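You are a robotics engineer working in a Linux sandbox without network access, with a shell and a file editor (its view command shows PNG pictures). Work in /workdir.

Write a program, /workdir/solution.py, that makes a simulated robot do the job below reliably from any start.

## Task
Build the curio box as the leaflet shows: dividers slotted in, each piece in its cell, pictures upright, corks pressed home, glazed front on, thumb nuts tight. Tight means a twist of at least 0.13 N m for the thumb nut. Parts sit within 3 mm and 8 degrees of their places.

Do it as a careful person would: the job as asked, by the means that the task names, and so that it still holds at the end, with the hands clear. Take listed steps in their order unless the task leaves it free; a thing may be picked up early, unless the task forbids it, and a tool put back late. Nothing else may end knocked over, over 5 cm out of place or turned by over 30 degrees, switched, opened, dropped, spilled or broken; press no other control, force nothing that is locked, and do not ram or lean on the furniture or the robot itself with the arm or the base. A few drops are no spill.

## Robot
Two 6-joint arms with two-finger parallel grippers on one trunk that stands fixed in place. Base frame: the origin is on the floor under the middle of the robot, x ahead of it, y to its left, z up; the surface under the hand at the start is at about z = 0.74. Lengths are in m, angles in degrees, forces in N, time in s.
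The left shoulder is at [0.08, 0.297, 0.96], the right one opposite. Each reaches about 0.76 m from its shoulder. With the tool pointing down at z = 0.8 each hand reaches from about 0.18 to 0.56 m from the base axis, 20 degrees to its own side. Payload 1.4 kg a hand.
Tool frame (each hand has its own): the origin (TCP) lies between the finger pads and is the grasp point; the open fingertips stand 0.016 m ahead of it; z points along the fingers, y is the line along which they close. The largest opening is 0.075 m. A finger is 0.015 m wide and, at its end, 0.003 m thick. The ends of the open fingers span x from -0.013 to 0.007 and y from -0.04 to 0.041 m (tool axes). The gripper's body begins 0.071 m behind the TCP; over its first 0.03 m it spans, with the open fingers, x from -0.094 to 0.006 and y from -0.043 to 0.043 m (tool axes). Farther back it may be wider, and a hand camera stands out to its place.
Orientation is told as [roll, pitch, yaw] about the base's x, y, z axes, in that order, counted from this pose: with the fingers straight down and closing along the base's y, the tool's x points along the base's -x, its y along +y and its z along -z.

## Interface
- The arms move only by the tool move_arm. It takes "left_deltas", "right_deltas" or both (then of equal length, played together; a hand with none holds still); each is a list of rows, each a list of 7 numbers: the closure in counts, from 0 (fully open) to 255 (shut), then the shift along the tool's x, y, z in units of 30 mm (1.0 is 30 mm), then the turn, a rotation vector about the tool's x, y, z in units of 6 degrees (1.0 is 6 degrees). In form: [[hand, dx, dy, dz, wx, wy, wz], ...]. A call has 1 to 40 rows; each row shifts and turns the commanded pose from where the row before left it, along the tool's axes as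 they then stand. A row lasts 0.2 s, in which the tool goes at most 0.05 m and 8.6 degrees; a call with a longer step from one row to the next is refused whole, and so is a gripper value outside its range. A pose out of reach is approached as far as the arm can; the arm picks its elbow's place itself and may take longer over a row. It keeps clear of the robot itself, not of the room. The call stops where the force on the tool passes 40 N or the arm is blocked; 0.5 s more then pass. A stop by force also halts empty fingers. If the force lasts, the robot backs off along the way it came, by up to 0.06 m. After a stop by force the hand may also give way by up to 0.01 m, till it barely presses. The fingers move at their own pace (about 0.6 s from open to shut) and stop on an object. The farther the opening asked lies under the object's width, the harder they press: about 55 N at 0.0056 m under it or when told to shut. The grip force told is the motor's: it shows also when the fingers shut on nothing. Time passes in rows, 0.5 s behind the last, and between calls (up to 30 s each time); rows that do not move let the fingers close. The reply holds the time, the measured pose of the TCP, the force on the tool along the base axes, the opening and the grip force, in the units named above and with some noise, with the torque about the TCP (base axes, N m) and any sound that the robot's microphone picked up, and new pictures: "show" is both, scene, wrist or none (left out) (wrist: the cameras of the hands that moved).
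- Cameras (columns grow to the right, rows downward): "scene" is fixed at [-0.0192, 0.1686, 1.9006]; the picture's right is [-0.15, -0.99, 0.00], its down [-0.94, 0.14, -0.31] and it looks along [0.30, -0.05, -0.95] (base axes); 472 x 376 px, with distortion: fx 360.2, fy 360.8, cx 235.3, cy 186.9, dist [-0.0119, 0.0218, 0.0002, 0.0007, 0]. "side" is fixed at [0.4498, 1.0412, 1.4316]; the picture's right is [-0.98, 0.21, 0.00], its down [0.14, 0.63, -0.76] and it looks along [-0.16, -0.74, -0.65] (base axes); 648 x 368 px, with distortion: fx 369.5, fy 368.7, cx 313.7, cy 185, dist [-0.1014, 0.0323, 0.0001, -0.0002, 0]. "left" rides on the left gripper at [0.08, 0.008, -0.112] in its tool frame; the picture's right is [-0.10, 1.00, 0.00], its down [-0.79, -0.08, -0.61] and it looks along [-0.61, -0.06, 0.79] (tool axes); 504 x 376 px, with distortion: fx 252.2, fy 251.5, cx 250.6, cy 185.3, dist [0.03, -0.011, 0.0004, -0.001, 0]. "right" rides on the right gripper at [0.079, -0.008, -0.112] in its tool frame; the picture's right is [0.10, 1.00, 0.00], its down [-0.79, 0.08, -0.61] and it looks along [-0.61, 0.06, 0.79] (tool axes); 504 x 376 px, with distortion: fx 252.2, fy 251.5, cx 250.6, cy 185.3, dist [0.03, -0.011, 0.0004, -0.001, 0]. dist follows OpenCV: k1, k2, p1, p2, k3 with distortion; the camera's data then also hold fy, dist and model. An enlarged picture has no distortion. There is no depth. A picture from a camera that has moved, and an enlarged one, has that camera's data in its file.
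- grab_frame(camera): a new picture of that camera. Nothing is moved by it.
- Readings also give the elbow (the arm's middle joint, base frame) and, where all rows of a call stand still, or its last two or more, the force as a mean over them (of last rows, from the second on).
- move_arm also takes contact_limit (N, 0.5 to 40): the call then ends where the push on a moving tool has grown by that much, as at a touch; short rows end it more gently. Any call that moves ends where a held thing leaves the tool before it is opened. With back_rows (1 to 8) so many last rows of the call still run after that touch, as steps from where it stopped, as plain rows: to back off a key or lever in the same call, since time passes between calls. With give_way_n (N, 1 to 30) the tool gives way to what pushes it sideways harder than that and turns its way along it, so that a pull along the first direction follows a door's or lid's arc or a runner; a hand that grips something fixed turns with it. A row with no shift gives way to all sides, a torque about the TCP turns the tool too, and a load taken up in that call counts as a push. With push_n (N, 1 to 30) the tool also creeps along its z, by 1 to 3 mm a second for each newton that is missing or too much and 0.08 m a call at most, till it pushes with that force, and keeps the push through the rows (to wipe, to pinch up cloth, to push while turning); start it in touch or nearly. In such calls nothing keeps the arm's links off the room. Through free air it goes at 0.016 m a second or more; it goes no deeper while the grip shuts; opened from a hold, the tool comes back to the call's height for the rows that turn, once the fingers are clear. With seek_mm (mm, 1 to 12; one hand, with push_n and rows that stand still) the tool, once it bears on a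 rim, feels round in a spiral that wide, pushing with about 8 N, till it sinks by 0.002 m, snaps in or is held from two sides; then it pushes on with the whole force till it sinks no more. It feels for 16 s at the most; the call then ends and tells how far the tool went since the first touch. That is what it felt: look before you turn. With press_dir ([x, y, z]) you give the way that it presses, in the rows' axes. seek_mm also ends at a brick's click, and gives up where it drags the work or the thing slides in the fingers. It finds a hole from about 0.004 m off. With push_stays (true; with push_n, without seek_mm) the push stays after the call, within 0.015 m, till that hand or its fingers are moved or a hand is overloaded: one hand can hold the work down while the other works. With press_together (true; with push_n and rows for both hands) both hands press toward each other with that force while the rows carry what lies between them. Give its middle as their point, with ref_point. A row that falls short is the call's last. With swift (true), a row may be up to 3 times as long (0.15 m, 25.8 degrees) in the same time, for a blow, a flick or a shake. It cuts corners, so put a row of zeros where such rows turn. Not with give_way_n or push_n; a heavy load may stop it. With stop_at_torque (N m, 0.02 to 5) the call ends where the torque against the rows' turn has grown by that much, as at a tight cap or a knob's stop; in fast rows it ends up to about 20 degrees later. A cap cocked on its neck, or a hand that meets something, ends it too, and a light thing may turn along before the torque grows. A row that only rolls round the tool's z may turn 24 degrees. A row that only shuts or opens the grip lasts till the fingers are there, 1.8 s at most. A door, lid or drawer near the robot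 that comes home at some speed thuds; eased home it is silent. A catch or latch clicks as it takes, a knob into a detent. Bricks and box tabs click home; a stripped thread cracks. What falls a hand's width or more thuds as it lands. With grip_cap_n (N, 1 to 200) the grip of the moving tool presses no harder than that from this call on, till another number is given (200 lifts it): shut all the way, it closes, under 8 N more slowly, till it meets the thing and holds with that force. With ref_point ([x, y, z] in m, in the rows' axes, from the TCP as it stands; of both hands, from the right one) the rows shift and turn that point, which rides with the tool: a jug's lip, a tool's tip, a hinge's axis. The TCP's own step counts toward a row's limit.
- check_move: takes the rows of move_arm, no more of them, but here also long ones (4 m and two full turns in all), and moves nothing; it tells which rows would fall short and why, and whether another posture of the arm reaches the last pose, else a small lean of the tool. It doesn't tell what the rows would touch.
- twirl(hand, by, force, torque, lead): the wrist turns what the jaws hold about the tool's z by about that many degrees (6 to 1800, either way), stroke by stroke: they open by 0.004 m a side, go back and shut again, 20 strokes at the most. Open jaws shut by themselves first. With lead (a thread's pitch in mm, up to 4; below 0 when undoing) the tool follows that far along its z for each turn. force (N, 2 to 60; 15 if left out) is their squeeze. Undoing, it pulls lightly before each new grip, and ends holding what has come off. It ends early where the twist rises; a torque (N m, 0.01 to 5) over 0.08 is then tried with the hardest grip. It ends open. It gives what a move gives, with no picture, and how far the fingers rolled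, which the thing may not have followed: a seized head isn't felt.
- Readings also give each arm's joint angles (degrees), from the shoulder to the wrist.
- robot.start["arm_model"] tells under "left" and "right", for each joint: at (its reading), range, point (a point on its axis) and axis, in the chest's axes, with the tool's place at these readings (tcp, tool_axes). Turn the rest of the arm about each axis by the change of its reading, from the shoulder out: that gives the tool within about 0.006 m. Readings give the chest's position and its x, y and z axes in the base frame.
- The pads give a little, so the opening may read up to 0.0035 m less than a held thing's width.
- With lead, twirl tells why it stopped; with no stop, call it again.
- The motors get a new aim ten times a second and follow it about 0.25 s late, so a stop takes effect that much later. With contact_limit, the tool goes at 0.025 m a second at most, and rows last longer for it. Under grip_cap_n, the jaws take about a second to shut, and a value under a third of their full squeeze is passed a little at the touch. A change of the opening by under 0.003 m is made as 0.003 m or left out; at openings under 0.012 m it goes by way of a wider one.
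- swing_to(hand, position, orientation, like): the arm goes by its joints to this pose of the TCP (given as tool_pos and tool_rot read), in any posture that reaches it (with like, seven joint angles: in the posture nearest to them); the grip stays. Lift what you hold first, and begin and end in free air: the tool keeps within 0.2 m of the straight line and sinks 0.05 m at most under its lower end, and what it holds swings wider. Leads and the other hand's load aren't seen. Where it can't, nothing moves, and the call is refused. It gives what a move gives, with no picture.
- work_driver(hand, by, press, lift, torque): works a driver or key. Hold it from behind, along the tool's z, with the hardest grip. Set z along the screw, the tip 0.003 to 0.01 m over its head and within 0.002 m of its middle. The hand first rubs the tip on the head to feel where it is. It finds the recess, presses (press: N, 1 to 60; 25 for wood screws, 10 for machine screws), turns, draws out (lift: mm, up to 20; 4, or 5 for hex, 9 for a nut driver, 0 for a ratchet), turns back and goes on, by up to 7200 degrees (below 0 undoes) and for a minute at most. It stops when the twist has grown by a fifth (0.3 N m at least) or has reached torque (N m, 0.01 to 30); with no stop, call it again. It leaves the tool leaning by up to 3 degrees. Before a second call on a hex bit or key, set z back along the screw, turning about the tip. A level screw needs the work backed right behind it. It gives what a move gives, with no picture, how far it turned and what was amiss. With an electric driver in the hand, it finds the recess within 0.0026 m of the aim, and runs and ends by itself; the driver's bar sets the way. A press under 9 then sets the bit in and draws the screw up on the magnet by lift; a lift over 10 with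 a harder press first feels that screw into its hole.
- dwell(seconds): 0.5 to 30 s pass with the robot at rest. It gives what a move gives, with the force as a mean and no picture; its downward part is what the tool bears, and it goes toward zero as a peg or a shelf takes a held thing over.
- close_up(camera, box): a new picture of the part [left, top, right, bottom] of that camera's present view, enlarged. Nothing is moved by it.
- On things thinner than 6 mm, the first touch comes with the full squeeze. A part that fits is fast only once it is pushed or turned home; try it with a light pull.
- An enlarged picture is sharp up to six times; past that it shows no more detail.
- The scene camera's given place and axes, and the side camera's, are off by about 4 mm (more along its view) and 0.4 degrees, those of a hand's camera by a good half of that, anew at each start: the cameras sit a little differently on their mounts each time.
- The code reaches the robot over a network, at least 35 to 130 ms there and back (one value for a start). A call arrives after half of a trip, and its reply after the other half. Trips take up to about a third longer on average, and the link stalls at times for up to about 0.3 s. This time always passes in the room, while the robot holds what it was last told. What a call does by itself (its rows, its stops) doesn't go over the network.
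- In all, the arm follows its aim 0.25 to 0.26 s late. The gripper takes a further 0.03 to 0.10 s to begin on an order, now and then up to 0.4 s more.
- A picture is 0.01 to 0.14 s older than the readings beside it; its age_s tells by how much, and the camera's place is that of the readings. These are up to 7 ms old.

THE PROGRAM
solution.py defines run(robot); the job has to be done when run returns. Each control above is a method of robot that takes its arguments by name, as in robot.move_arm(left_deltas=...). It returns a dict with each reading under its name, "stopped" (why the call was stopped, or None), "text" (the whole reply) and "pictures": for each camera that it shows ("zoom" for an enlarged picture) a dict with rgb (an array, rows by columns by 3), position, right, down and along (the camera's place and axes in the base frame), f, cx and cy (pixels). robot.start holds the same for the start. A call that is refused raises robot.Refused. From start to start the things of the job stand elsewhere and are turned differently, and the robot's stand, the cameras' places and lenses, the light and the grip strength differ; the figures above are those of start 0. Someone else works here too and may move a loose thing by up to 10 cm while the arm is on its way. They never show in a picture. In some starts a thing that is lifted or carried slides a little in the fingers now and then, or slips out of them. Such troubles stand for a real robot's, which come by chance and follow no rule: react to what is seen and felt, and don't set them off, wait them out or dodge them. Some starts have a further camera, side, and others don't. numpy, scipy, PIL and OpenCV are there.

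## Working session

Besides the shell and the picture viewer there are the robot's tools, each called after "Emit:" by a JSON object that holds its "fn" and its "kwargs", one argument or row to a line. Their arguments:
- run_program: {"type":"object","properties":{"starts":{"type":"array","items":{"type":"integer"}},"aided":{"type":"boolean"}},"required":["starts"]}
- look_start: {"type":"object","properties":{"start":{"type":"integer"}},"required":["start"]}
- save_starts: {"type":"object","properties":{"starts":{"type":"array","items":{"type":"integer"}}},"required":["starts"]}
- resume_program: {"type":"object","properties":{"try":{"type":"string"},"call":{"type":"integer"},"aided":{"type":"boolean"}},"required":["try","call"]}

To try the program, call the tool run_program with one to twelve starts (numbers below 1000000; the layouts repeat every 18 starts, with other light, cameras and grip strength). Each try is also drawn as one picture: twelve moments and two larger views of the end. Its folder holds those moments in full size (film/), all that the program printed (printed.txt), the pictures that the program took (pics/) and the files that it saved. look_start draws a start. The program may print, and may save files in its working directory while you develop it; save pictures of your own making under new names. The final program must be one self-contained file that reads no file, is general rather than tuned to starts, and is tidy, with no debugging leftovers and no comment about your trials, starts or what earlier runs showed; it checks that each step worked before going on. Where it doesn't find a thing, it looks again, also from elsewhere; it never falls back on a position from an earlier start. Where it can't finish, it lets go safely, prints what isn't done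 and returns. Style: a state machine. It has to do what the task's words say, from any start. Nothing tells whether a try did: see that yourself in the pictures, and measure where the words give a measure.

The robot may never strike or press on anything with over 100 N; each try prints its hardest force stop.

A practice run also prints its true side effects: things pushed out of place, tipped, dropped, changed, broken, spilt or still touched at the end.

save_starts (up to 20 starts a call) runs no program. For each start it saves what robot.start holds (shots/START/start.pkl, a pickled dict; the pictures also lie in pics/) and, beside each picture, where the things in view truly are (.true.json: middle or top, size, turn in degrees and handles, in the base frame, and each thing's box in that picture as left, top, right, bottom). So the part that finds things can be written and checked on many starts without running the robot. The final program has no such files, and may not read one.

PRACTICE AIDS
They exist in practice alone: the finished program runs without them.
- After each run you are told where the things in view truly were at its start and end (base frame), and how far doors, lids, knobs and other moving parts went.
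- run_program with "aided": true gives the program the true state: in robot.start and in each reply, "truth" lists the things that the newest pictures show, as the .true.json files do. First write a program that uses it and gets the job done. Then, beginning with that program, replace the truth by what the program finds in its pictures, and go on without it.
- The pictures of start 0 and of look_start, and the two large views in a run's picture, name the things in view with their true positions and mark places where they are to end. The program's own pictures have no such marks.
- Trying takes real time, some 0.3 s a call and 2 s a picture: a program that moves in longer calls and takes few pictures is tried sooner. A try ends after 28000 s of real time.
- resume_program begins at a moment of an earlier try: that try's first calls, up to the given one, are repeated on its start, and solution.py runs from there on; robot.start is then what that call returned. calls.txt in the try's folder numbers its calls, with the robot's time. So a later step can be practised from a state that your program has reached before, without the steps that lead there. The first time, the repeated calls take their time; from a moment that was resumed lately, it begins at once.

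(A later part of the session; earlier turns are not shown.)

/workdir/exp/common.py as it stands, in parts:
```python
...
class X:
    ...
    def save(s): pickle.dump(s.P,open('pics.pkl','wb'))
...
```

```bash
cd /workdir && cat src/p9*.py; sed -n 409,520p src/pb_job.py
```

```text
# ---------------------------------------------------------------------------------------------
# Feeding a held part into its place

class Insertion:
    """Guides a held part by sight. Poses called `relative` are told from the part's goal.

    For a large part, the other arm is the `helper`: its camera shows from the side how the part hangs in the fingers.
    """
    SPOTS = np.array([(0, 0, 0), (-0.8, 0, 0), (0.8, 0, 0), (0, -0.7, 0), (0, 0.7, 0), (-1.6, 0, 0), (1.6, 0, 0)])
    RISE = 6

    def __init__(self, bench, arm, helper, part, held, goal):
        self.bench, self.arm, self.helper, self.part, self.held, self.goal = bench, arm, helper, part, held, goal
        self.depth, self.bias, self.tool = part.entry - part.goal[2, 3], np.zeros(6), arm.pose
        self.fixes = {}

    def tool_at(self, relative):
        return self.goal @ relative @ inv(self.held)

    def helper_pose(self, terrain):
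        """The pose from which the other hand has the best view of the part, clear of the working arm."""
        arm, helper, part = self.arm, self.helper, self.part
        busy = cKDTree(np.vstack([body_points(arm, arm.angles(self.tool_at(at(z=z)))) for z in (0, 0.04, 0.09)]))
        marks = apply(raised(self.goal, self.depth), part.outline[::1 + len(part.outline) // 60])
        holder = (self.tool_at(at(z=self.depth)), arm.hand()[1] + [WRIST, CAMERA])
        face = self.goal[:3, 1] if part.kind == "divider" else UP
        options = []
        for yaw, lean, distance, row in itertools.product(np.arange(0, 131, 15) * np.sign(SHOULDER[arm.side][1]),
                                                          (0, 12, 24, 36, 48), (0.29, 0.33, 0.38), (-0.15, -0.36)):
            pose = looking_at(helper, marks.mean(0), pointing(yaw * DEG, lean * DEG), distance, row)
            q, camera = helper.angles(pose), pose @ helper.calibration.mounts[helper.side]
            if helper.slack(q) < 6 * DEG or camera[0, 3] < 0.15:
                continue
            body = body_points(helper, q)
            if terrain.clearance(body - UP * 0.02, 12) and busy.query(body[::3])[0].min() > 0.085 + 0.01 * min(part.tries, 3):
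                local, rays = apply(inv(camera), marks), marks - camera[:3, 3]
                seen = np.mean((np.abs(local[:, :2] / local[:, 2:]) < [0.93, 0.7]).all(1)
                               & (cast([holder, helper.hand(pose)], camera[:3, 3], rays)[1] > 1))
                options.append((seen**2 * min(abs(unit(rays.mean(0)) @ face), 0.55) / distance**0.5, pose))
        note("helper", len(options), max([o[0] for o in options] + [0]))  #D
        return max(options, key=lambda option: option[0])[1] if options else None

    def sight(self, arm, hiding):
        """Like the bench's sight. Where the camera is too low to show the case, the last correction holds."""
        picture, tool = self.bench.sight(arm, hiding, self.fixes.get(arm))
        self.fixes[arm] = tool @ inv(arm.pose)
        return picture, tool

    def look(self, wide=False):
        """The part's relative pose."""
        picture, self.tool = self.sight(self.arm, [(self.arm.pose @ self.held, self.part.bulk)])
        if not self.part.small:
            self.fit_large(picture, wide)
        elif wide:
            pose = self.tool @ self.held
            fit = self.bench.close_fit(self.arm, picture, self.tool, self.part, pose, [0.002, 0.0005, 0.002, 0.01, 0.03, 0.01])
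            note("  in hand", fit.score, inv(self.tool) @ fit.pose @ inv(self.held))  #D
            if fit.score > 0.6 and np.abs(apply(fit.pose, self.part.points) - apply(pose, self.part.points)).max() > 1.2 * MM:
                self.held = inv(self.tool) @ fit.pose
        relative = inv(self.goal) @ self.tool @ self.held
        note("  look", relative, self.bench.score, self.arm.force)  #D
        return relative

    def fit_large(self, picture, wide):
        """Measures how a large part hangs in the fingers."""
        bench, part, tool = self.bench, self.part, self.tool
        pictures, holder = [picture], (tool, self.arm.hand()[1] + [CAMERA])
        scenery = [TABLE, (bench.case, bench.marks()), holder]
        if self.helper:
            side, stand = self.sight(self.helper, [holder, (tool @ self.held, part.bulk)])
            pictures.insert(0, close_up(bench.robot, self.helper.side, side, part.around(tool @ self.held, [1.1, 1.1, 1.4])))
            scenery.append(self.helper.hand(stand))

        def fitted(pose, **search):
            return Fit(pictures, pose, part.solids, scenery, [0.004, 0.0005, 0.004, 0.01, 0.05, 0.004], axes=tool,
                       blind=part.kind == "divider", **search)

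        def turned(angles):
            return [tool @ at(z=0.012) @ frame(rot_y(angle * DEG)) @ at(z=-0.012) @ held for angle in angles]

        held = part.pinched(self.held, self.held[1, :3].round())
        fit = fitted(tool @ held)
        if wide or fit.score < 0.7:
            fit = max(fit, fitted(tool @ held, reach=14, variants=turned(range(-12, 13, 2))), key=lambda fit: fit.score)
        if part.kind == "divider" and fit.score < 0.62:
            tipped = [fitted(pose, reach=30) for pose in turned(range(-54, 55, 3))]
            fit = max([fit] + [other for other in tipped if other.score > 0.56 + 1.5 / (other.count + 1) ** 0.5], key=lambda fit: fit.score)
        if part.kind == "divider" and fit.score < 0.88:
            slid = [fitted(fit.pose @ at(x * MM)) for x in (-9, -6, -3, 3, 6, 9)]
            fit = max([fit] + [other for other in slid if other.score > fit.score + 0.02], key=lambda fit: fit.score)
        note("  large", fit.score, fit.count, inv(tool) @ fit.pose @ inv(self.held))  #D
        DEV["fit"] = fit  #D
        if fit.score < 0.6: keep("large", pictures[0], fit, scenery)  #D
        if fit.score > (0.55 if part.kind == "divider" else 0.45):
            self.held = inv(tool) @ fit.pose

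    def straighten(self, grip):
        """Measures the part in the fingers. A divider that has tipped out of this grip is set on the rim, which turns it back."""
        def over_rim(tool):
            return raised(tool, self.goal[2, 3] + self.depth + 0.025 - apply(tool @ self.held, self.part.points)[:, 2].min())

        self.look(wide=True)
        for _ in range(2 * (self.part.kind == "divider")):
            slope, hand = (grip @ self.held)[2, 0], apply(self.goal @ inv(self.held), hand_points(10))
            if abs(slope) < (0.18 if self.bench.terrain().clearance(hand) else 0.07):
                break
            rest = self.goal @ at(-np.sign(slope) * (0.017 + 0.11 * slope**2), 0.008, self.depth - 0.005) @ grip
            self.arm.line(over_rim(self.arm.aim), over_rim(rest), step=20 * MM, pause=1)
            self.arm.line(rest, step=8 * MM, pause=2)
            self.arm.line(raised(rest, 0.045), step=15 * MM, pause=2)
            self.look(wide=True)

    def align(self, wanted, probes, tolerance):
        """Comes down again and again, learning the arm's error, till the probes are where `wanted` puts them."""
        rounds = [(1.0, 0.01)] * (not self.bias.any()) + [(gain, 0) for gain in (0.8, 0.6, 0.5, 0.5, 0.4, 0.4, 0.4)]
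        for gain, height in rounds:
            target = raised(self.tool_at(wanted), height)
            self.arm.come_down(target, self.bias)
            reached = self.look()
            if norm((self.tool - target)[:3, 3]) > 0.03:
                raise Trouble("the hand is held back")
            if (np.abs(apply(reached, probes) - apply(wanted, probes)) < np.multiply(tolerance, MM)).all():
                break
            self.bias += (self.arm.angles(target) - self.arm.angles(self.tool)) * gain
        return reached

    def command(self, poses):
        self.arm.swing(*(self.arm.angles(self.tool_at(relative)) + self.bias for relative in poses))

    def drop_in(self):
        """Lowers the part into its seat, starting a little elsewhere each time it bears on the rim. Tells whether it is in."""
        arm, kind = self.arm, self.part.kind
        probes = np.array([(x, y, 0) for x, y in {"front": STUDS, "block": [(-15, -20), (15, 20)]}.get(kind, [(0, 0)])]) * MM

        def height():
            offsets = apply(self.look(), probes) - probes
            return offsets[:, 2].max() if np.abs(offsets[:, :2]).max() < 3.2 * MM else np.inf

        ahead, entered = rot_z(yaw_of(inv(self.held) @ frame(DOWN))), max(self.depth - 2 * MM, self.depth / 2)
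        for x, y, _ in self.SPOTS * MM @ ahead.T:
            reached = self.align(at(x, y, self.depth + 4.5 * MM), probes, (0.5, 0.45, 2) if len(probes) == 1 else (0.65, 0.65, 2.5))
            arm.sink(reached[2, 3] - self.depth + 4.5 * MM)
            now = height()
            if now > entered:
                arm.wiggle(2 * MM, 1)
                now = height()
            for depth, limit in ((self.depth, 1.7), (2 * MM, 2.6), (3 * MM, 2.6)) if now < entered else ():
                arm.sink(depth, 4)
                arm.wiggle(2 * MM, 1)
                if height() < min(limit * MM, entered):
                    return True
            if kind == "block" and 0.8 * MM < abs(now - self.depth) < 2.5 * MM:
                self.rest_on_rim(now)
            arm.line(raised(self.tool_at(at(x, y, self.depth)), 0.012), step=10 * MM)
        return False

    def rest_on_rim(self, height):
        """Corrects the part's distance from the camera, as it bears on the rim of its seat and seems to be at this height."""
        ray = self.held[:3, 3] - self.arm.calibration.mounts[self.arm.side][:3, 3]
        self.held = shifted(self.held, ray * 0.8 * (self.depth - height) / (self.tool[2, :3] @ ray))

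    def slot_in(self):
        """Feeds a divider in, first the end near the hand, then the other one. Tells whether it is down."""
        grip, half = inv(self.held), self.part.points[:, 0].max()
        end = np.sign(grip[0, 3] if abs(grip[0, 3]) > 0.012 else grip[0, 0])
        ends = np.array([[end * half, 0, 0], [-end * half, 0, 0]])

        def posed(height, rise, near=0.0, far=0.0, back=0.0):
            """The near end at a height over the rim, the far end higher, each of them aside, and both drawn back (all in mm)."""
            turn = rot_z(end * (near - far) * MM / 2 / half) @ rot_y(end * rise * MM / 2 / half)
            return at(end * (half + back * MM), near * MM, self.depth + height * MM) @ frame(turn) @ at(-end * half)

        def offsets():
            """How far each end is from the mouth of its groove, in mm."""
            return (apply(self.look(), ends) - ends - UP * self.depth) / MM

        def enters(index, aside):
            """Lowers one end into its groove, and moves it to and fro where it bears on the rim."""
            height, back = (-4, 0) if index == 0 else (-6 - self.RISE, 1.5)
            self.command([posed(height + above, self.RISE, aside, aside, back) for above in (4, 2, 0)])
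            for amount in (3, 6, 9, 0):
                now = offsets()[:index + 1]
                if now[index, 2] < -1.5 - 1.3 * index or not amount:
                    return now[index, 2] < -1.5 and (np.abs(now[:, :2]) < [2.2 + 1.6 * index, 2.2]).all()
                self.command([posed(height, self.RISE, aside + way * amount * (1 - index), aside + way * amount * (1 + index / 2),
                                    back + index * amount / 3) for way in (0.5, 1, 1, 0, -0.5, -1, -1, 0, 0.5, 0)])

        def slides_down():
            """Pushes it down level, unless one end hangs back."""
            height = -5 - self.RISE / 2
            for _ in range(8):
                self.command([posed(height - step, 0) for step in (4, 8, 12)])
                now = offsets()[:, 2]
                if np.ptp(now) > 16:
                    break
                if now.mean() > height - 2:
                    if now.max() < 4 - self.depth / MM:
                        return True
                    self.arm.wiggle(2 * MM)
                height = now.mean()
            return False

        for aside in (0, 0.5, -0.5):
            self.align(posed(4, self.RISE, aside, aside), ends, [(0.8, 0.45, 2), (3, 0.8, 3)])
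            if enters(0, aside) and enters(1, aside) and slides_down():
                return True
            self.command([posed(height, self.RISE, aside, aside) for height in (-6, 0, 6, 12)])
        return False
        """Looks whether the part has stayed in its place."""
        part, goal = self.part, self.bench.case @ self.part.goal
        self.inspect(goal, self.route.arm if gap_xy(self.route.arm.pose, goal) < 0.12 else None)
        part.pose, part.placed, part.done = goal, True, part.kind not in ("cork", "nut")
        return self.choose

    def press(self):
        """Presses a cork home."""
        bench, cork = self.bench, self.part
        top, terrain, options = apply(cork.pose, [0, 0, 0.016]), bench.terrain(), []
        for arm, lean, yaw in itertools.product(self.arms, (15, 25, 35), (0, -25, 25)):
            axes = pointing(bearing(arm.side, top) + yaw * DEG, lean * DEG)
            pose = frame(axes, top - axes @ FINGERTIP)
            options.append((strain(arm, raised(pose, 0.004), 0, terrain) + 0.2 * lean + 0.1 * abs(yaw) + (arm is not self.route.arm), arm, pose))
        cost, arm, pose = min(options, key=lambda option: option[0])
        note("  press with", cost, arm.side, np.arccos(-pose[2, 2]) / DEG, arm.angles(pose) / DEG)  #D
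        if cost == np.inf:
            raise Trouble("no hand gets at it")
        self.park(self.other(arm))
        arm.jaws(0, grip_cap_n=200)
        self.go(arm, raised(pose, HOVER))
        if not press_cork(bench, arm, pose):
            raise Trouble("it hasn't gone home")
        cork.goal = at(*cork.goal[:2, 3], CORK_HOME * MM)
        cork.pose, cork.done = bench.case @ cork.goal, True
        return self.choose

    def start_nut(self):
        """Gives a nut its first turn before the jaws let go of it."""
        bench, nut, arm = self.bench, self.part, self.route.arm
        self.held, arm.load, nut.pose, nut.placed = None, NO_LOAD, bench.case @ nut.goal, True
        bench.follow_case(arm, bench.sight(arm)[1])
        screwing = Screwing(bench, arm, nut, self.route.grip)
        if screwing.grasp():
            screwing.turn()
        screwing.back()
        return self.tighten(screwing)

    def screw(self):
        """Comes back to a nut that should be on its stud."""
        arm = self.route.arm
        self.inspect(self.part.pose)
        screwing = Screwing(self.bench, arm, self.part, self.route.grip)
        start = screwing.tool_at(0)
        self.park(self.other(arm))
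        arm.jaws(NUT_OPENING)
        self.go(arm, raised(start, HOVER))
        arm.line(raised(start, 0.012))
        arm.settle(start)
        return self.tighten(screwing)

    def tighten(self, screwing):
        nut, arm, unseen = self.part, screwing.arm, 0
        for _ in range(int(3600 * DEG / screwing.angle)):
            unseen = 0 if screwing.measure() else unseen + 1
            if unseen > 3 or not screwing.grasp():
                raise Trouble("it isn't seen on its stud" if unseen else "the jaws have missed it")
            if screwing.turn():
                arm.jaws(NUT_OPENING)
                nut.goal = at(*nut.goal[:2, 3], NUT_SEATED * MM)
                nut.pose, nut.done = self.bench.case @ nut.goal, True
                arm.line(raised(arm.pose, 0.06), pause=2)
                arm.get_in_step()
                return self.choose
            screwing.back()
        raise Trouble("it doesn't get tight")

    def recover(self):
        """Draws the hands up. A part that is still held goes on its way; else the bench is surveyed anew."""
        if self.held is not None and not self.holds():
            self.held, self.route.arm.load = None, NO_LOAD
        for arm in sorted(self.arms, key=lambda arm: -arm.pose[2, 3]):
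            with contextlib.suppress(Trouble):
                if arm.pose[2, 3] < TABLE_Z + 0.11:
                    if arm.closure == 255 and arm.width > MM and not len(arm.load):
                        arm.jaws(arm.width + 0.012)
                    arm.line(raised(arm.pose, 0.05))
                self.park(arm)
        if self.held is None:
            return self.survey
        self.park(*self.arms)
        before = self.bench.case
        self.bench.find_case(self.bench.scene(), [PLATE] + [arm_body(arm) for arm in self.arms])
        self.follow_case(before)
        return self.carry()

    def finish(self):
        """Puts back what is still held, and takes the hands clear."""
        if self.held is not None:
            arm = self.route.arm
            with contextlib.suppress(Trouble):
                self.go(arm, raised(self.origin, HOVER))
                arm.settle(raised(self.origin, 0.015))
            with contextlib.suppress(Trouble):
                arm.line(at(*arm.pose[:2, 3], self.origin[2, 3] - 2 * MM) @ frame(arm.pose[:3, :3]), step=5 * MM, contact_limit=15)
            self.let_go(arm.pose @ self.held)
        self.park(*self.arms)


def run(robot):
    robot = Logged(robot)  #D
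    Job(robot).run()
```

```bash
cd /workdir && ls runs/064_start2062 runs/064_start2062/film; wc -l runs/064_start2062/calls.txt runs/064_start2062/moves.txt; head -c 1500 runs/064_start2062/moves.txt; tail -2 runs/064_start2062/calls.txt
```

```text
runs/064_start2062:
calls.txt
film
film.png
pics
printed.txt
solution.py

runs/064_start2062/film:
00_0s.png
01_148s.png
02_496s.png
03_1053s.png
04_1642s.png
05_2049s.png
06_2293s.png
07_2527s.png
08_2698s.png
09_3128s.png
10_3643s.png
11_4103s.png
 3537 runs/064_start2062/calls.txt
 3537 total
3536 4099.3 s swing_to
3537 4103.0 s move_armwc: runs/064_start2062/moves.txt: No such file or directory
head: cannot open 'runs/064_start2062/moves.txt' for reading: No such file or directory
```

View /workdir/runs/064_start2062/film.png

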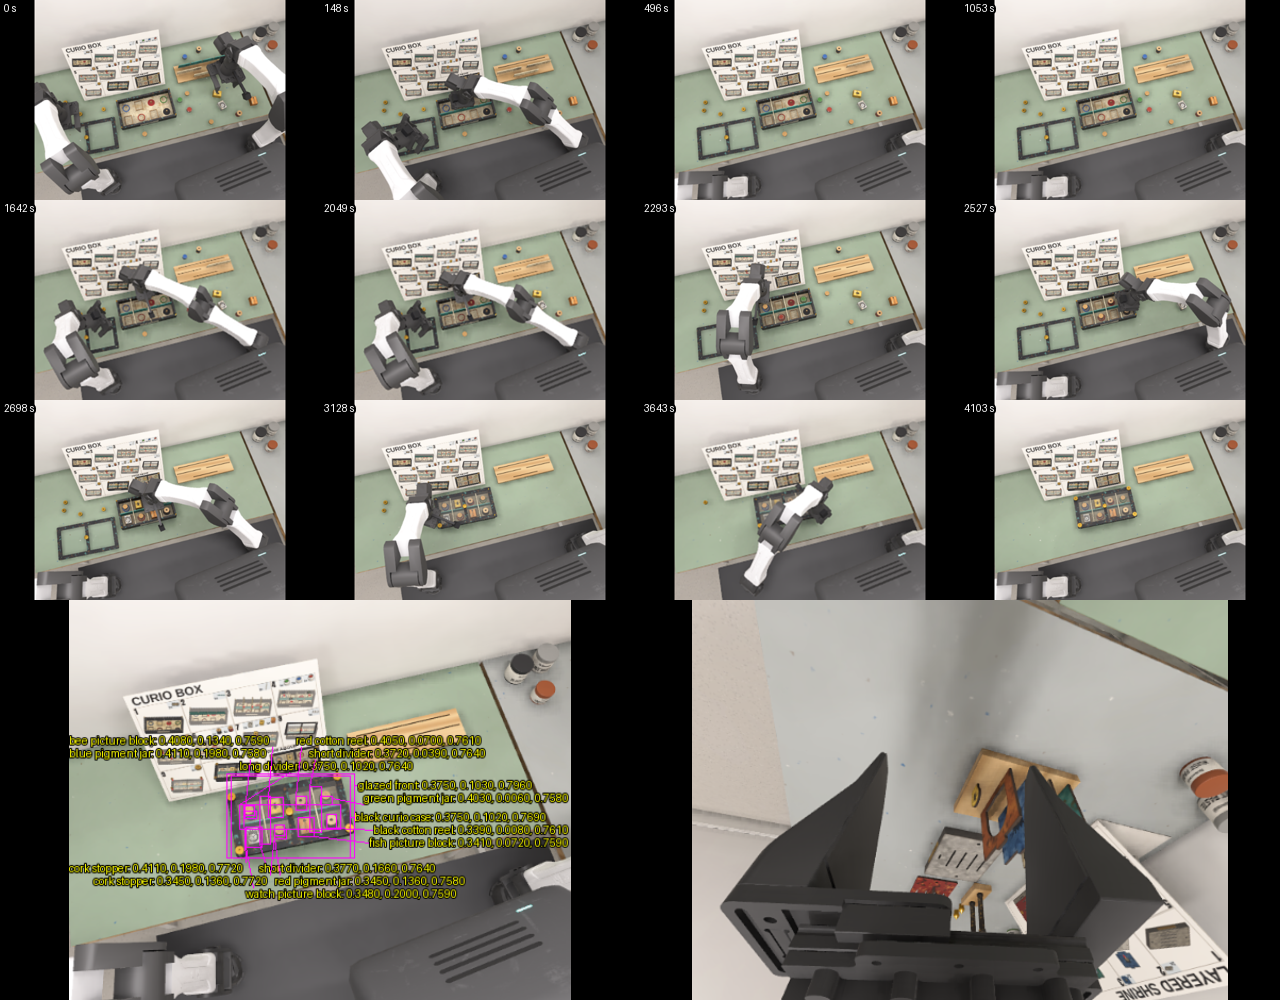

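```bash
cd /workdir && ls runs/064_start2062/pics/*.png | wc -l; ls runs/064_start2062/pics/*.png | sed 's/.*\///' | sort -n | awk 'NR%12==0' | tr '\n' ' ' | head -c 3000; echo; cat $(ls runs/064_start2062/pics/*zoom*.json | sort -V | sed -n 30p)
```

```text
1729
011_zoom.png 045_right.png 084_zoom.png 101_zoom.png 118_zoom.png 157_right.png 174_right.png 207_right.png 227_left.png 244_left.png 262_left.png 279_left.png 297_left.png 314_left.png 335_zoom.png 355_left.png 372_left.png 389_left.png 406_left.png 424_left.png 441_left.png 461_zoom.png 480_left.png 497_left.png 515_left.png 531_left.png 549_left.png 565_left.png 585_zoom.png 604_left.png 621_left.png 638_left.png 655_left.png 672_left.png 689_left.png 708_zoom.png 727_left.png 744_left.png 761_left.png 777_left.png 795_left.png 811_left.png 834_left.png 850_left.png 867_left.png 884_left.png 900_left.png 918_left.png 934_left.png 956_left.png 972_left.png 988_left.png 1006_left.png 1022_left.png 1039_left.png 1056_left.png 1079_left.png 1095_left.png 1112_left.png 1128_left.png 1146_left.png 1162_left.png 1181_zoom.png 1200_left.png 1216_left.png 1233_left.png 1249_left.png 1267_left.png 1283_left.png 1305_left.png 1321_left.png 1337_left.png 1354_left.png 1371_left.png 1388_left.png 1404_left.png 1426_left.png 1442_left.png 1458_left.png 1475_left.png 1492_left.png 1509_left.png 1525_left.png 1547_left.png 1563_left.png 1580_left.png 1596_left.png 1614_left.png 1630_left.png 1650_zoom.png 1669_left.png 1685_left.png 1702_left.png 1718_left.png 1735_left.png 1751_left.png 1771_zoom.png 1790_left.png 1806_left.png 1823_left.png 1839_left.png 1856_left.png 1872_left.png 1888_left.png 1907_scene.png 1933_zoom.png 1949_zoom.png 1975_right.png 2002_left.png 2024_zoom.png 2047_right.png 2074_zoom.png 2098_zoom.png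 2130_zoom.png 2148_zoom.png 2171_zoom.png 2202_zoom.png 2227_right.png 2258_right.png 2281_zoom.png 2306_right.png 2333_right.png 2368_left.png 2395_zoom.png 2417_right.png 2451_zoom.png 2475_right.png 2506_zoom.png 2522_zoom.png 2539_zoom.png 2566_left.png 2596_left.png 2732_left.png 2867_zoom.png 2888_left.png 2929_left.png 3096_left.png 3126_left.png 3151_left.png 3193_zoom.png 3302_left.png 3328_left.png 3368_left.png 3597_left.png 
{"position": [0.3002, 0.3751, 0.9223], "right": [0.9723, 0.2313, 0.0353], "down": [-0.0169, -0.0811, 0.9965], "along": [0.2334, -0.9695, -0.0749], "f": 1058.4, "cx": 329.4, "cy": 482.6, "age_s": 0.049}
```

```bash
cd /workdir && python3 - <<'E'
from PIL import Image, ImageDraw
import glob,re
fs=sorted(glob.glob('runs/064_start2062/pics/*.png'),key=lambda f:int(re.findall(r'(\d+)_',f.split('/')[-1])[0]))
n=lambda f:int(f.split('/')[-1].split('_')[0])
z=[f for f in fs if 'zoom' in f and 335<=n(f)<=462]
print([n(f) for f in z])
z=z[:30]
im=Image.new('RGB',(5*380,6*284))
for k,f in enumerate(z):
    a=Image.open(f).resize((380,284)); ImageDraw.Draw(a).text((3,3),str(n(f)),fill='red'); im.paste(a,(k%5*380,k//5*284))
im.save('dev/cmp.png')
E
```

```text
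[335, 343, 347, 352, 356, 360, 364, 368, 373, 377, 381, 386, 390, 395, 399, 403, 407, 411, 415, 421, 425, 429, 433, 437, 442, 446, 450, 454, 461]
```

View /workdir/dev/cmp.png

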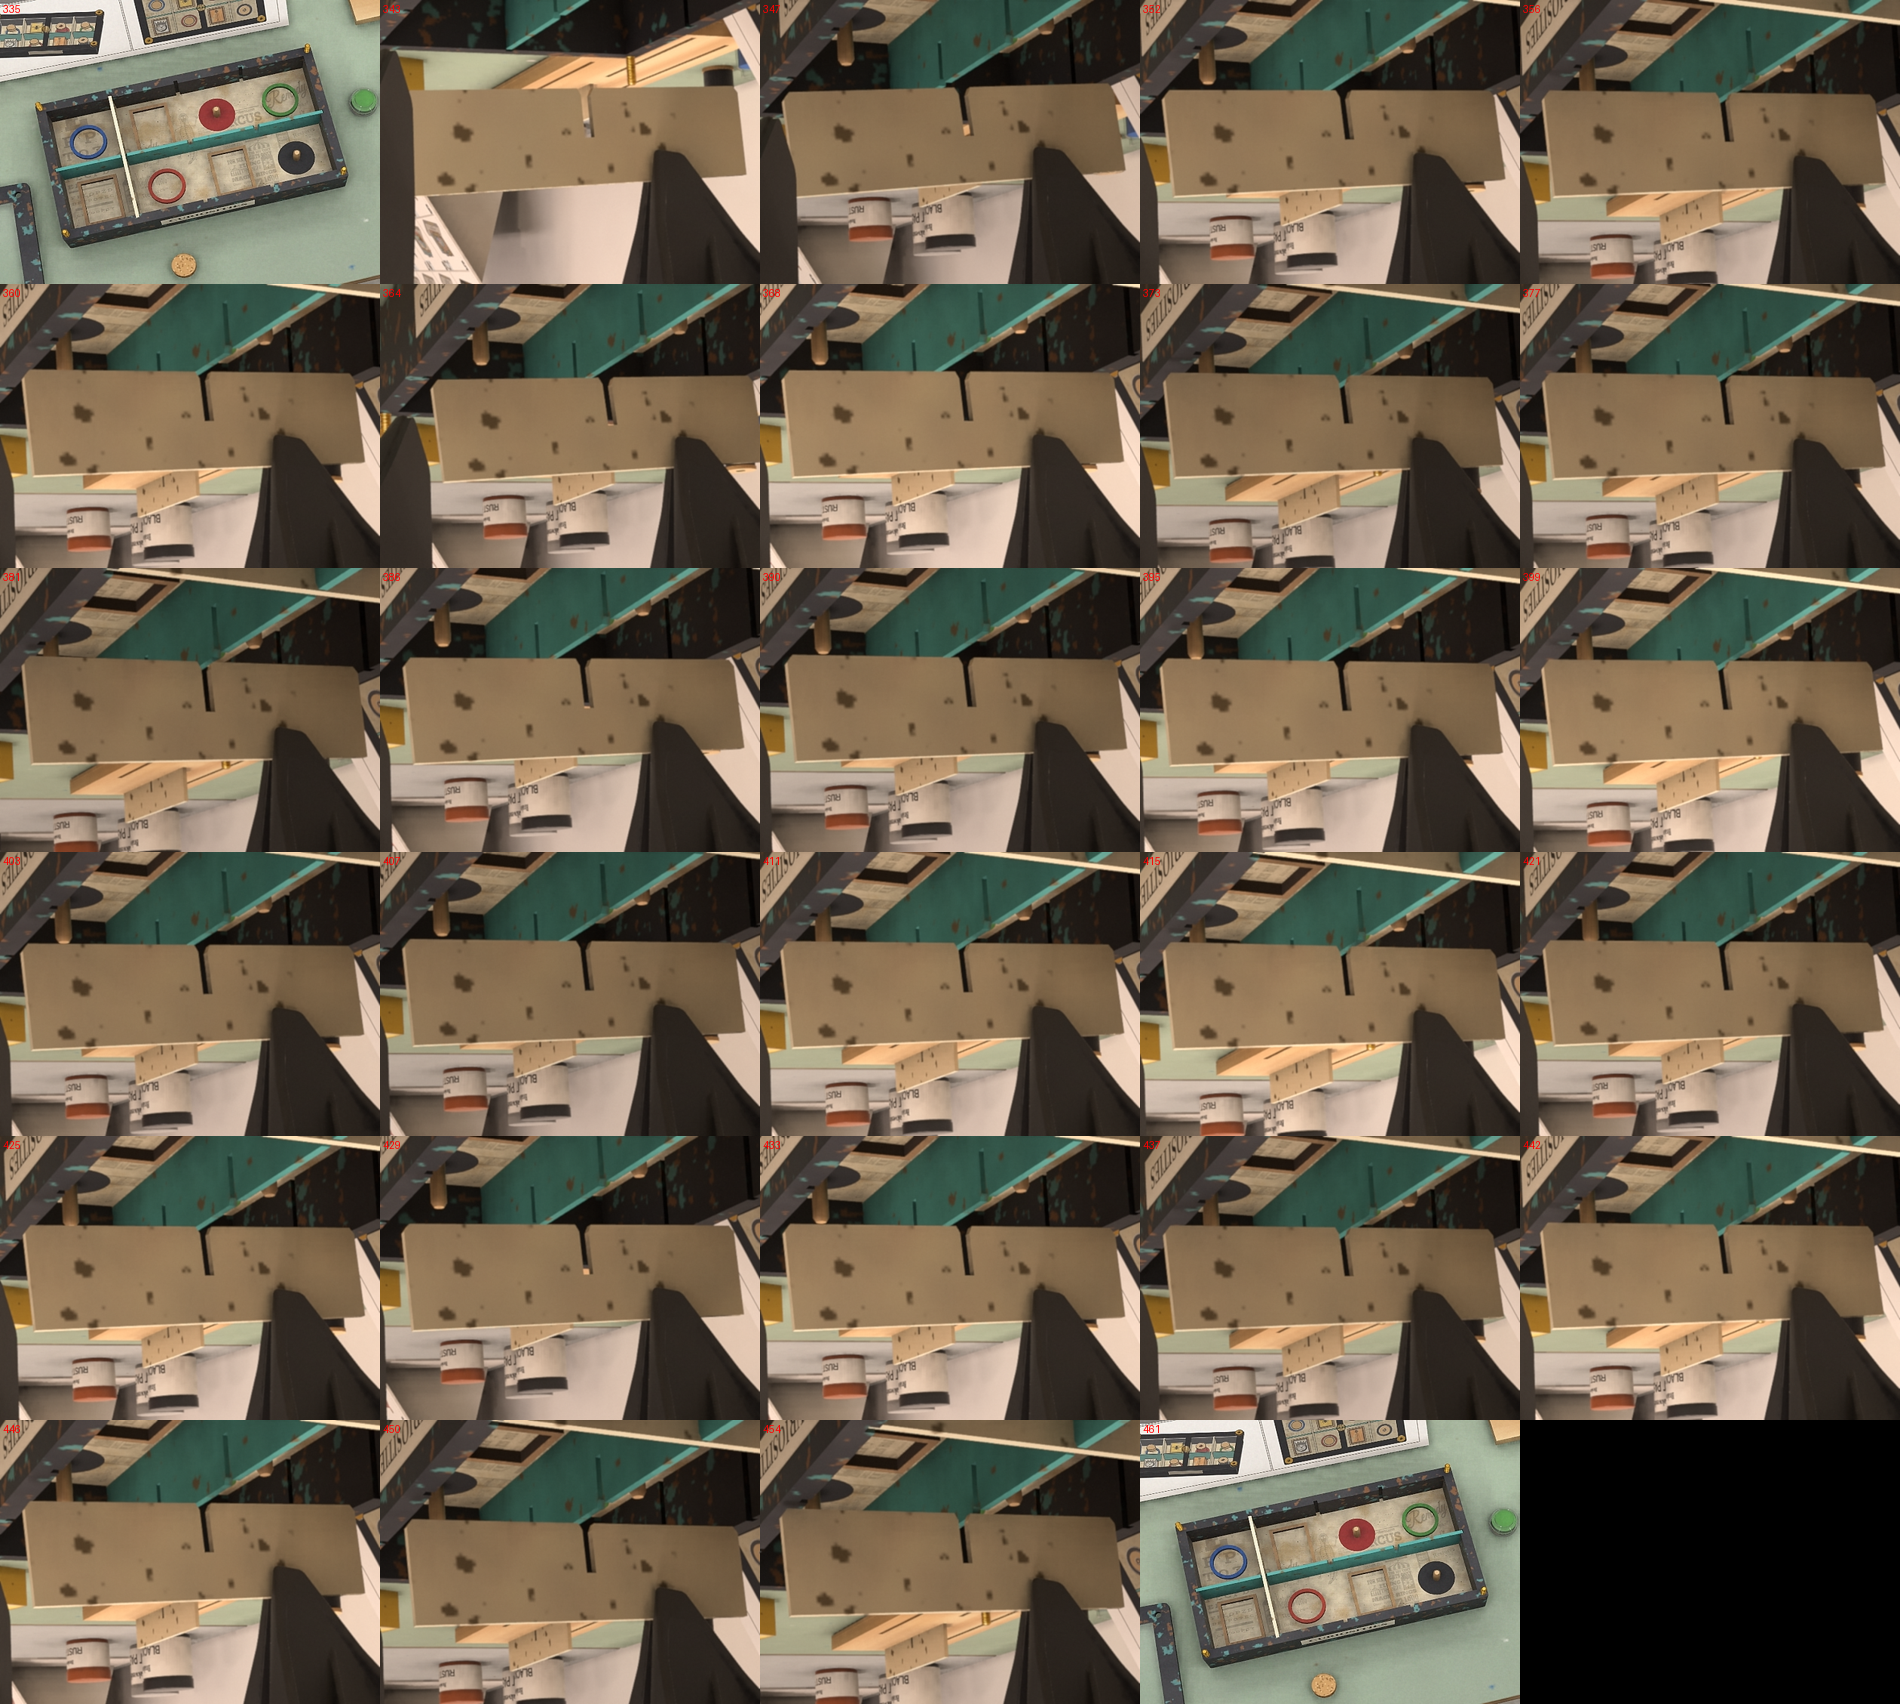

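```bash
cd /workdir && echo '{"max":120,"until":400}' > dev/config.json
```

```text
(no output)
```

Emit:
{"fn": "run_program", "kwargs": {
  "starts": [2062,2056,2038],
  "aided": true
}}

```text
start 2062: the program ran to its end; ended at 416 s after 369 calls; force stops 0; side effects: none; picture: runs/067_start2062/film.png
truly, at the start (base frame, m): black curio case middle [0.37, 0.099, 0.769], turned -90.0 degrees; long divider middle [0.551, -0.245, 0.762], turned -90.0 degrees; short divider middle [0.517, -0.165, 0.762], turned -90.0 degrees; short divider middle [0.517, -0.325, 0.762], turned -90.0 degrees; short divider middle [0.483, -0.245, 0.762], turned -90.0 degrees; red pigment jar middle [0.319, -0.108, 0.751], turned -110.0 degrees; blue pigment jar middle [0.608, -0.168, 0.751], turned 140.0 degrees; green pigment jar middle [0.379, -0.076, 0.751], turned 79.0 degrees; red cotton reel middle [0.238, -0.337, 0.755], turned 163.0 degrees; black cotton reel middle [0.628, -0.252, 0.755], turned -171.0 degrees; fish picture block middle [0.283, -0.431, 0.753], turned -95.0 degrees; bee picture block middle [0.363, -0.267, 0.753], turned -24.0 degrees; watch picture block middle [0.298, -0.271, 0.753], turned -77.0 degrees; glazed front middle [0.304, 0.406, 0.753], turned -93.0 degrees; cork stopper middle [0.254, 0.134, 0.748], turned -153.0 degrees; cork stopper middle [0.403, -0.121, 0.748], turned 175.0 degrees
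truly, at the end (base frame, m): black curio case middle [0.37, 0.099, 0.769], turned -90.0 degrees; long divider middle [0.37, 0.099, 0.764], turned -90.0 degrees; short divider middle [0.37, 0.163, 0.764], turned 180.0 degrees; short divider middle [0.37, 0.035, 0.764], turned 180.0 degrees; short divider middle [0.37, 0.099, 0.764], turned 180.0 degrees; red pigment jar middle [0.339, 0.131, 0.758], turned -36.0 degrees; blue pigment jar middle [0.402, 0.196, 0.758], turned -145.0 degrees; green pigment jar middle [0.379, -0.076, 0.751], turned 79.0 degrees; red cotton reel middle [0.238, -0.337, 0.755], turned 163.0 degrees; black cotton reel middle [0.628, -0.252, 0.755], turned -171.0 degrees; fish picture block middle [0.283, -0.431, 0.753], turned -95.0 degrees; bee picture block middle [0.363, -0.267, 0.753], turned -24.0 degrees; watch picture block middle [0.298, -0.271, 0.753], turned -77.0 degrees; glazed front middle [0.304, 0.406, 0.753], turned -93.0 degrees; cork stopper middle [0.254, 0.134, 0.748], turned -153.0 degrees; cork stopper middle [0.403, -0.121, 0.748], turned 175.0 degrees

start 2056: the program ran to its end; ended at 402 s after 391 calls; force stops 0; side effects: none; picture: runs/067_start2056/film.png
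truly, at the start (base frame, m): black curio case middle [0.522, 0.135, 0.769], turned -89.0 degrees; long divider middle [0.713, -0.172, 0.762], turned -83.0 degrees; short divider middle [0.669, -0.097, 0.762], turned -83.0 degrees; short divider middle [0.689, -0.256, 0.762], turned -83.0 degrees; short divider middle [0.645, -0.181, 0.762], turned -83.0 degrees; red pigment jar middle [0.411, 0.155, 0.751], turned 84.0 degrees; blue pigment jar middle [0.357, -0.145, 0.751], turned 59.0 degrees; green pigment jar middle [0.551, -0.33, 0.751], turned -77.0 degrees; red cotton reel middle [0.403, -0.264, 0.755], turned -17.0 degrees; black cotton reel middle [0.538, -0.231, 0.755], turned -163.0 degrees; fish picture block middle [0.496, -0.063, 0.753], turned -65.0 degrees; bee picture block middle [0.786, -0.138, 0.753], turned 161.0 degrees; watch picture block middle [0.494, -0.153, 0.753], turned 55.0 degrees; glazed front middle [0.478, 0.522, 0.753], turned -91.0 degrees; cork stopper middle [0.559, -0.185, 0.748], turned -151.0 degrees; cork stopper middle [0.4, -0.059, 0.748], turned 110.0 degrees
truly, at the end (base frame, m): black curio case middle [0.522, 0.135, 0.769], turned -89.0 degrees; long divider middle [0.522, 0.135, 0.764], turned -89.0 degrees; short divider middle [0.522, 0.134, 0.764], turned -179.0 degrees; short divider middle [0.521, 0.199, 0.764], turned -179.0 degrees; short divider middle [0.631, -0.167, 0.763], turned -110.0 degrees; red pigment jar middle [0.411, 0.155, 0.751], turned 84.0 degrees; blue pigment jar middle [0.357, -0.145, 0.751], turned 59.0 degrees; green pigment jar middle [0.551, -0.33, 0.751], turned -77.0 degrees; red cotton reel middle [0.403, -0.264, 0.755], turned -17.0 degrees; black cotton reel middle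 [0.538, -0.231, 0.755], turned -163.0 degrees; fish picture block middle [0.496, -0.063, 0.753], turned -65.0 degrees; bee picture block middle [0.786, -0.138, 0.753], turned 161.0 degrees; watch picture block middle [0.494, -0.153, 0.753], turned 55.0 degrees; glazed front middle [0.478, 0.522, 0.753], turned -91.0 degrees; cork stopper middle [0.559, -0.185, 0.748], turned -151.0 degrees; cork stopper middle [0.4, -0.059, 0.748], turned 110.0 degrees

start 2038: the program ran to its end; ended at 407 s after 409 calls; force stops 0; side effects: curio cross is still touched; picture: runs/067_start2038/film.png
truly, at the start (base frame, m): black curio case middle [0.522, 0.135, 0.769], turned -89.0 degrees; long divider middle [0.713, -0.172, 0.762], turned -83.0 degrees; short divider middle [0.669, -0.097, 0.762], turned -83.0 degrees; short divider middle [0.689, -0.256, 0.762], turned -83.0 degrees; short divider middle [0.645, -0.181, 0.762], turned -83.0 degrees; red pigment jar middle [0.411, 0.155, 0.751], turned 84.0 degrees; blue pigment jar middle [0.357, -0.145, 0.751], turned 59.0 degrees; green pigment jar middle [0.551, -0.33, 0.751], turned -77.0 degrees; red cotton reel middle [0.403, -0.264, 0.755], turned -17.0 degrees; black cotton reel middle [0.539, -0.231, 0.755], turned -162.0 degrees; fish picture block middle [0.496, -0.063, 0.753], turned -65.0 degrees; bee picture block middle [0.786, -0.137, 0.753], turned 161.0 degrees; watch picture block middle [0.494, -0.152, 0.753], turned 55.0 degrees; glazed front middle [0.478, 0.522, 0.753], turned -91.0 degrees; cork stopper middle [0.559, -0.184, 0.748], turned -151.0 degrees; cork stopper middle [0.4, -0.058, 0.748], turned 110.0 degrees
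truly, at the end (base frame, m): black curio case middle [0.522, 0.135, 0.769], turned -89.0 degrees; long divider middle [0.522, 0.135, 0.764], turned -89.0 degrees; short divider middle [0.522, 0.135, 0.764], turned -179.0 degrees; short divider middle [0.521, 0.199, 0.764], turned -179.0 degrees; short divider middle [0.64, -0.164, 0.812], turned -108.0 degrees; red pigment jar middle [0.411, 0.155, 0.751], turned 84.0 degrees; blue pigment jar middle [0.357, -0.145, 0.751], turned 59.0 degrees; green pigment jar middle [0.551, -0.33, 0.751], turned -77.0 degrees; red cotton reel middle [0.403, -0.264, 0.755], turned -17.0 degrees; black cotton reel middle [0.539, -0.231, 0.755], turned -162.0 degrees; fish picture block middle [0.496, -0.063, 0.753], turned -65.0 degrees; bee picture block middle [0.786, -0.137, 0.753], turned 161.0 degrees; watch picture block middle [0.494, -0.152, 0.753], turned 55.0 degrees; glazed front middle [0.478, 0.522, 0.753], turned -91.0 degrees; cork stopper middle [0.559, -0.184, 0.748], turned -151.0 degrees; cork stopper middle [0.4, -0.058, 0.748], turned 110.0 degrees
```

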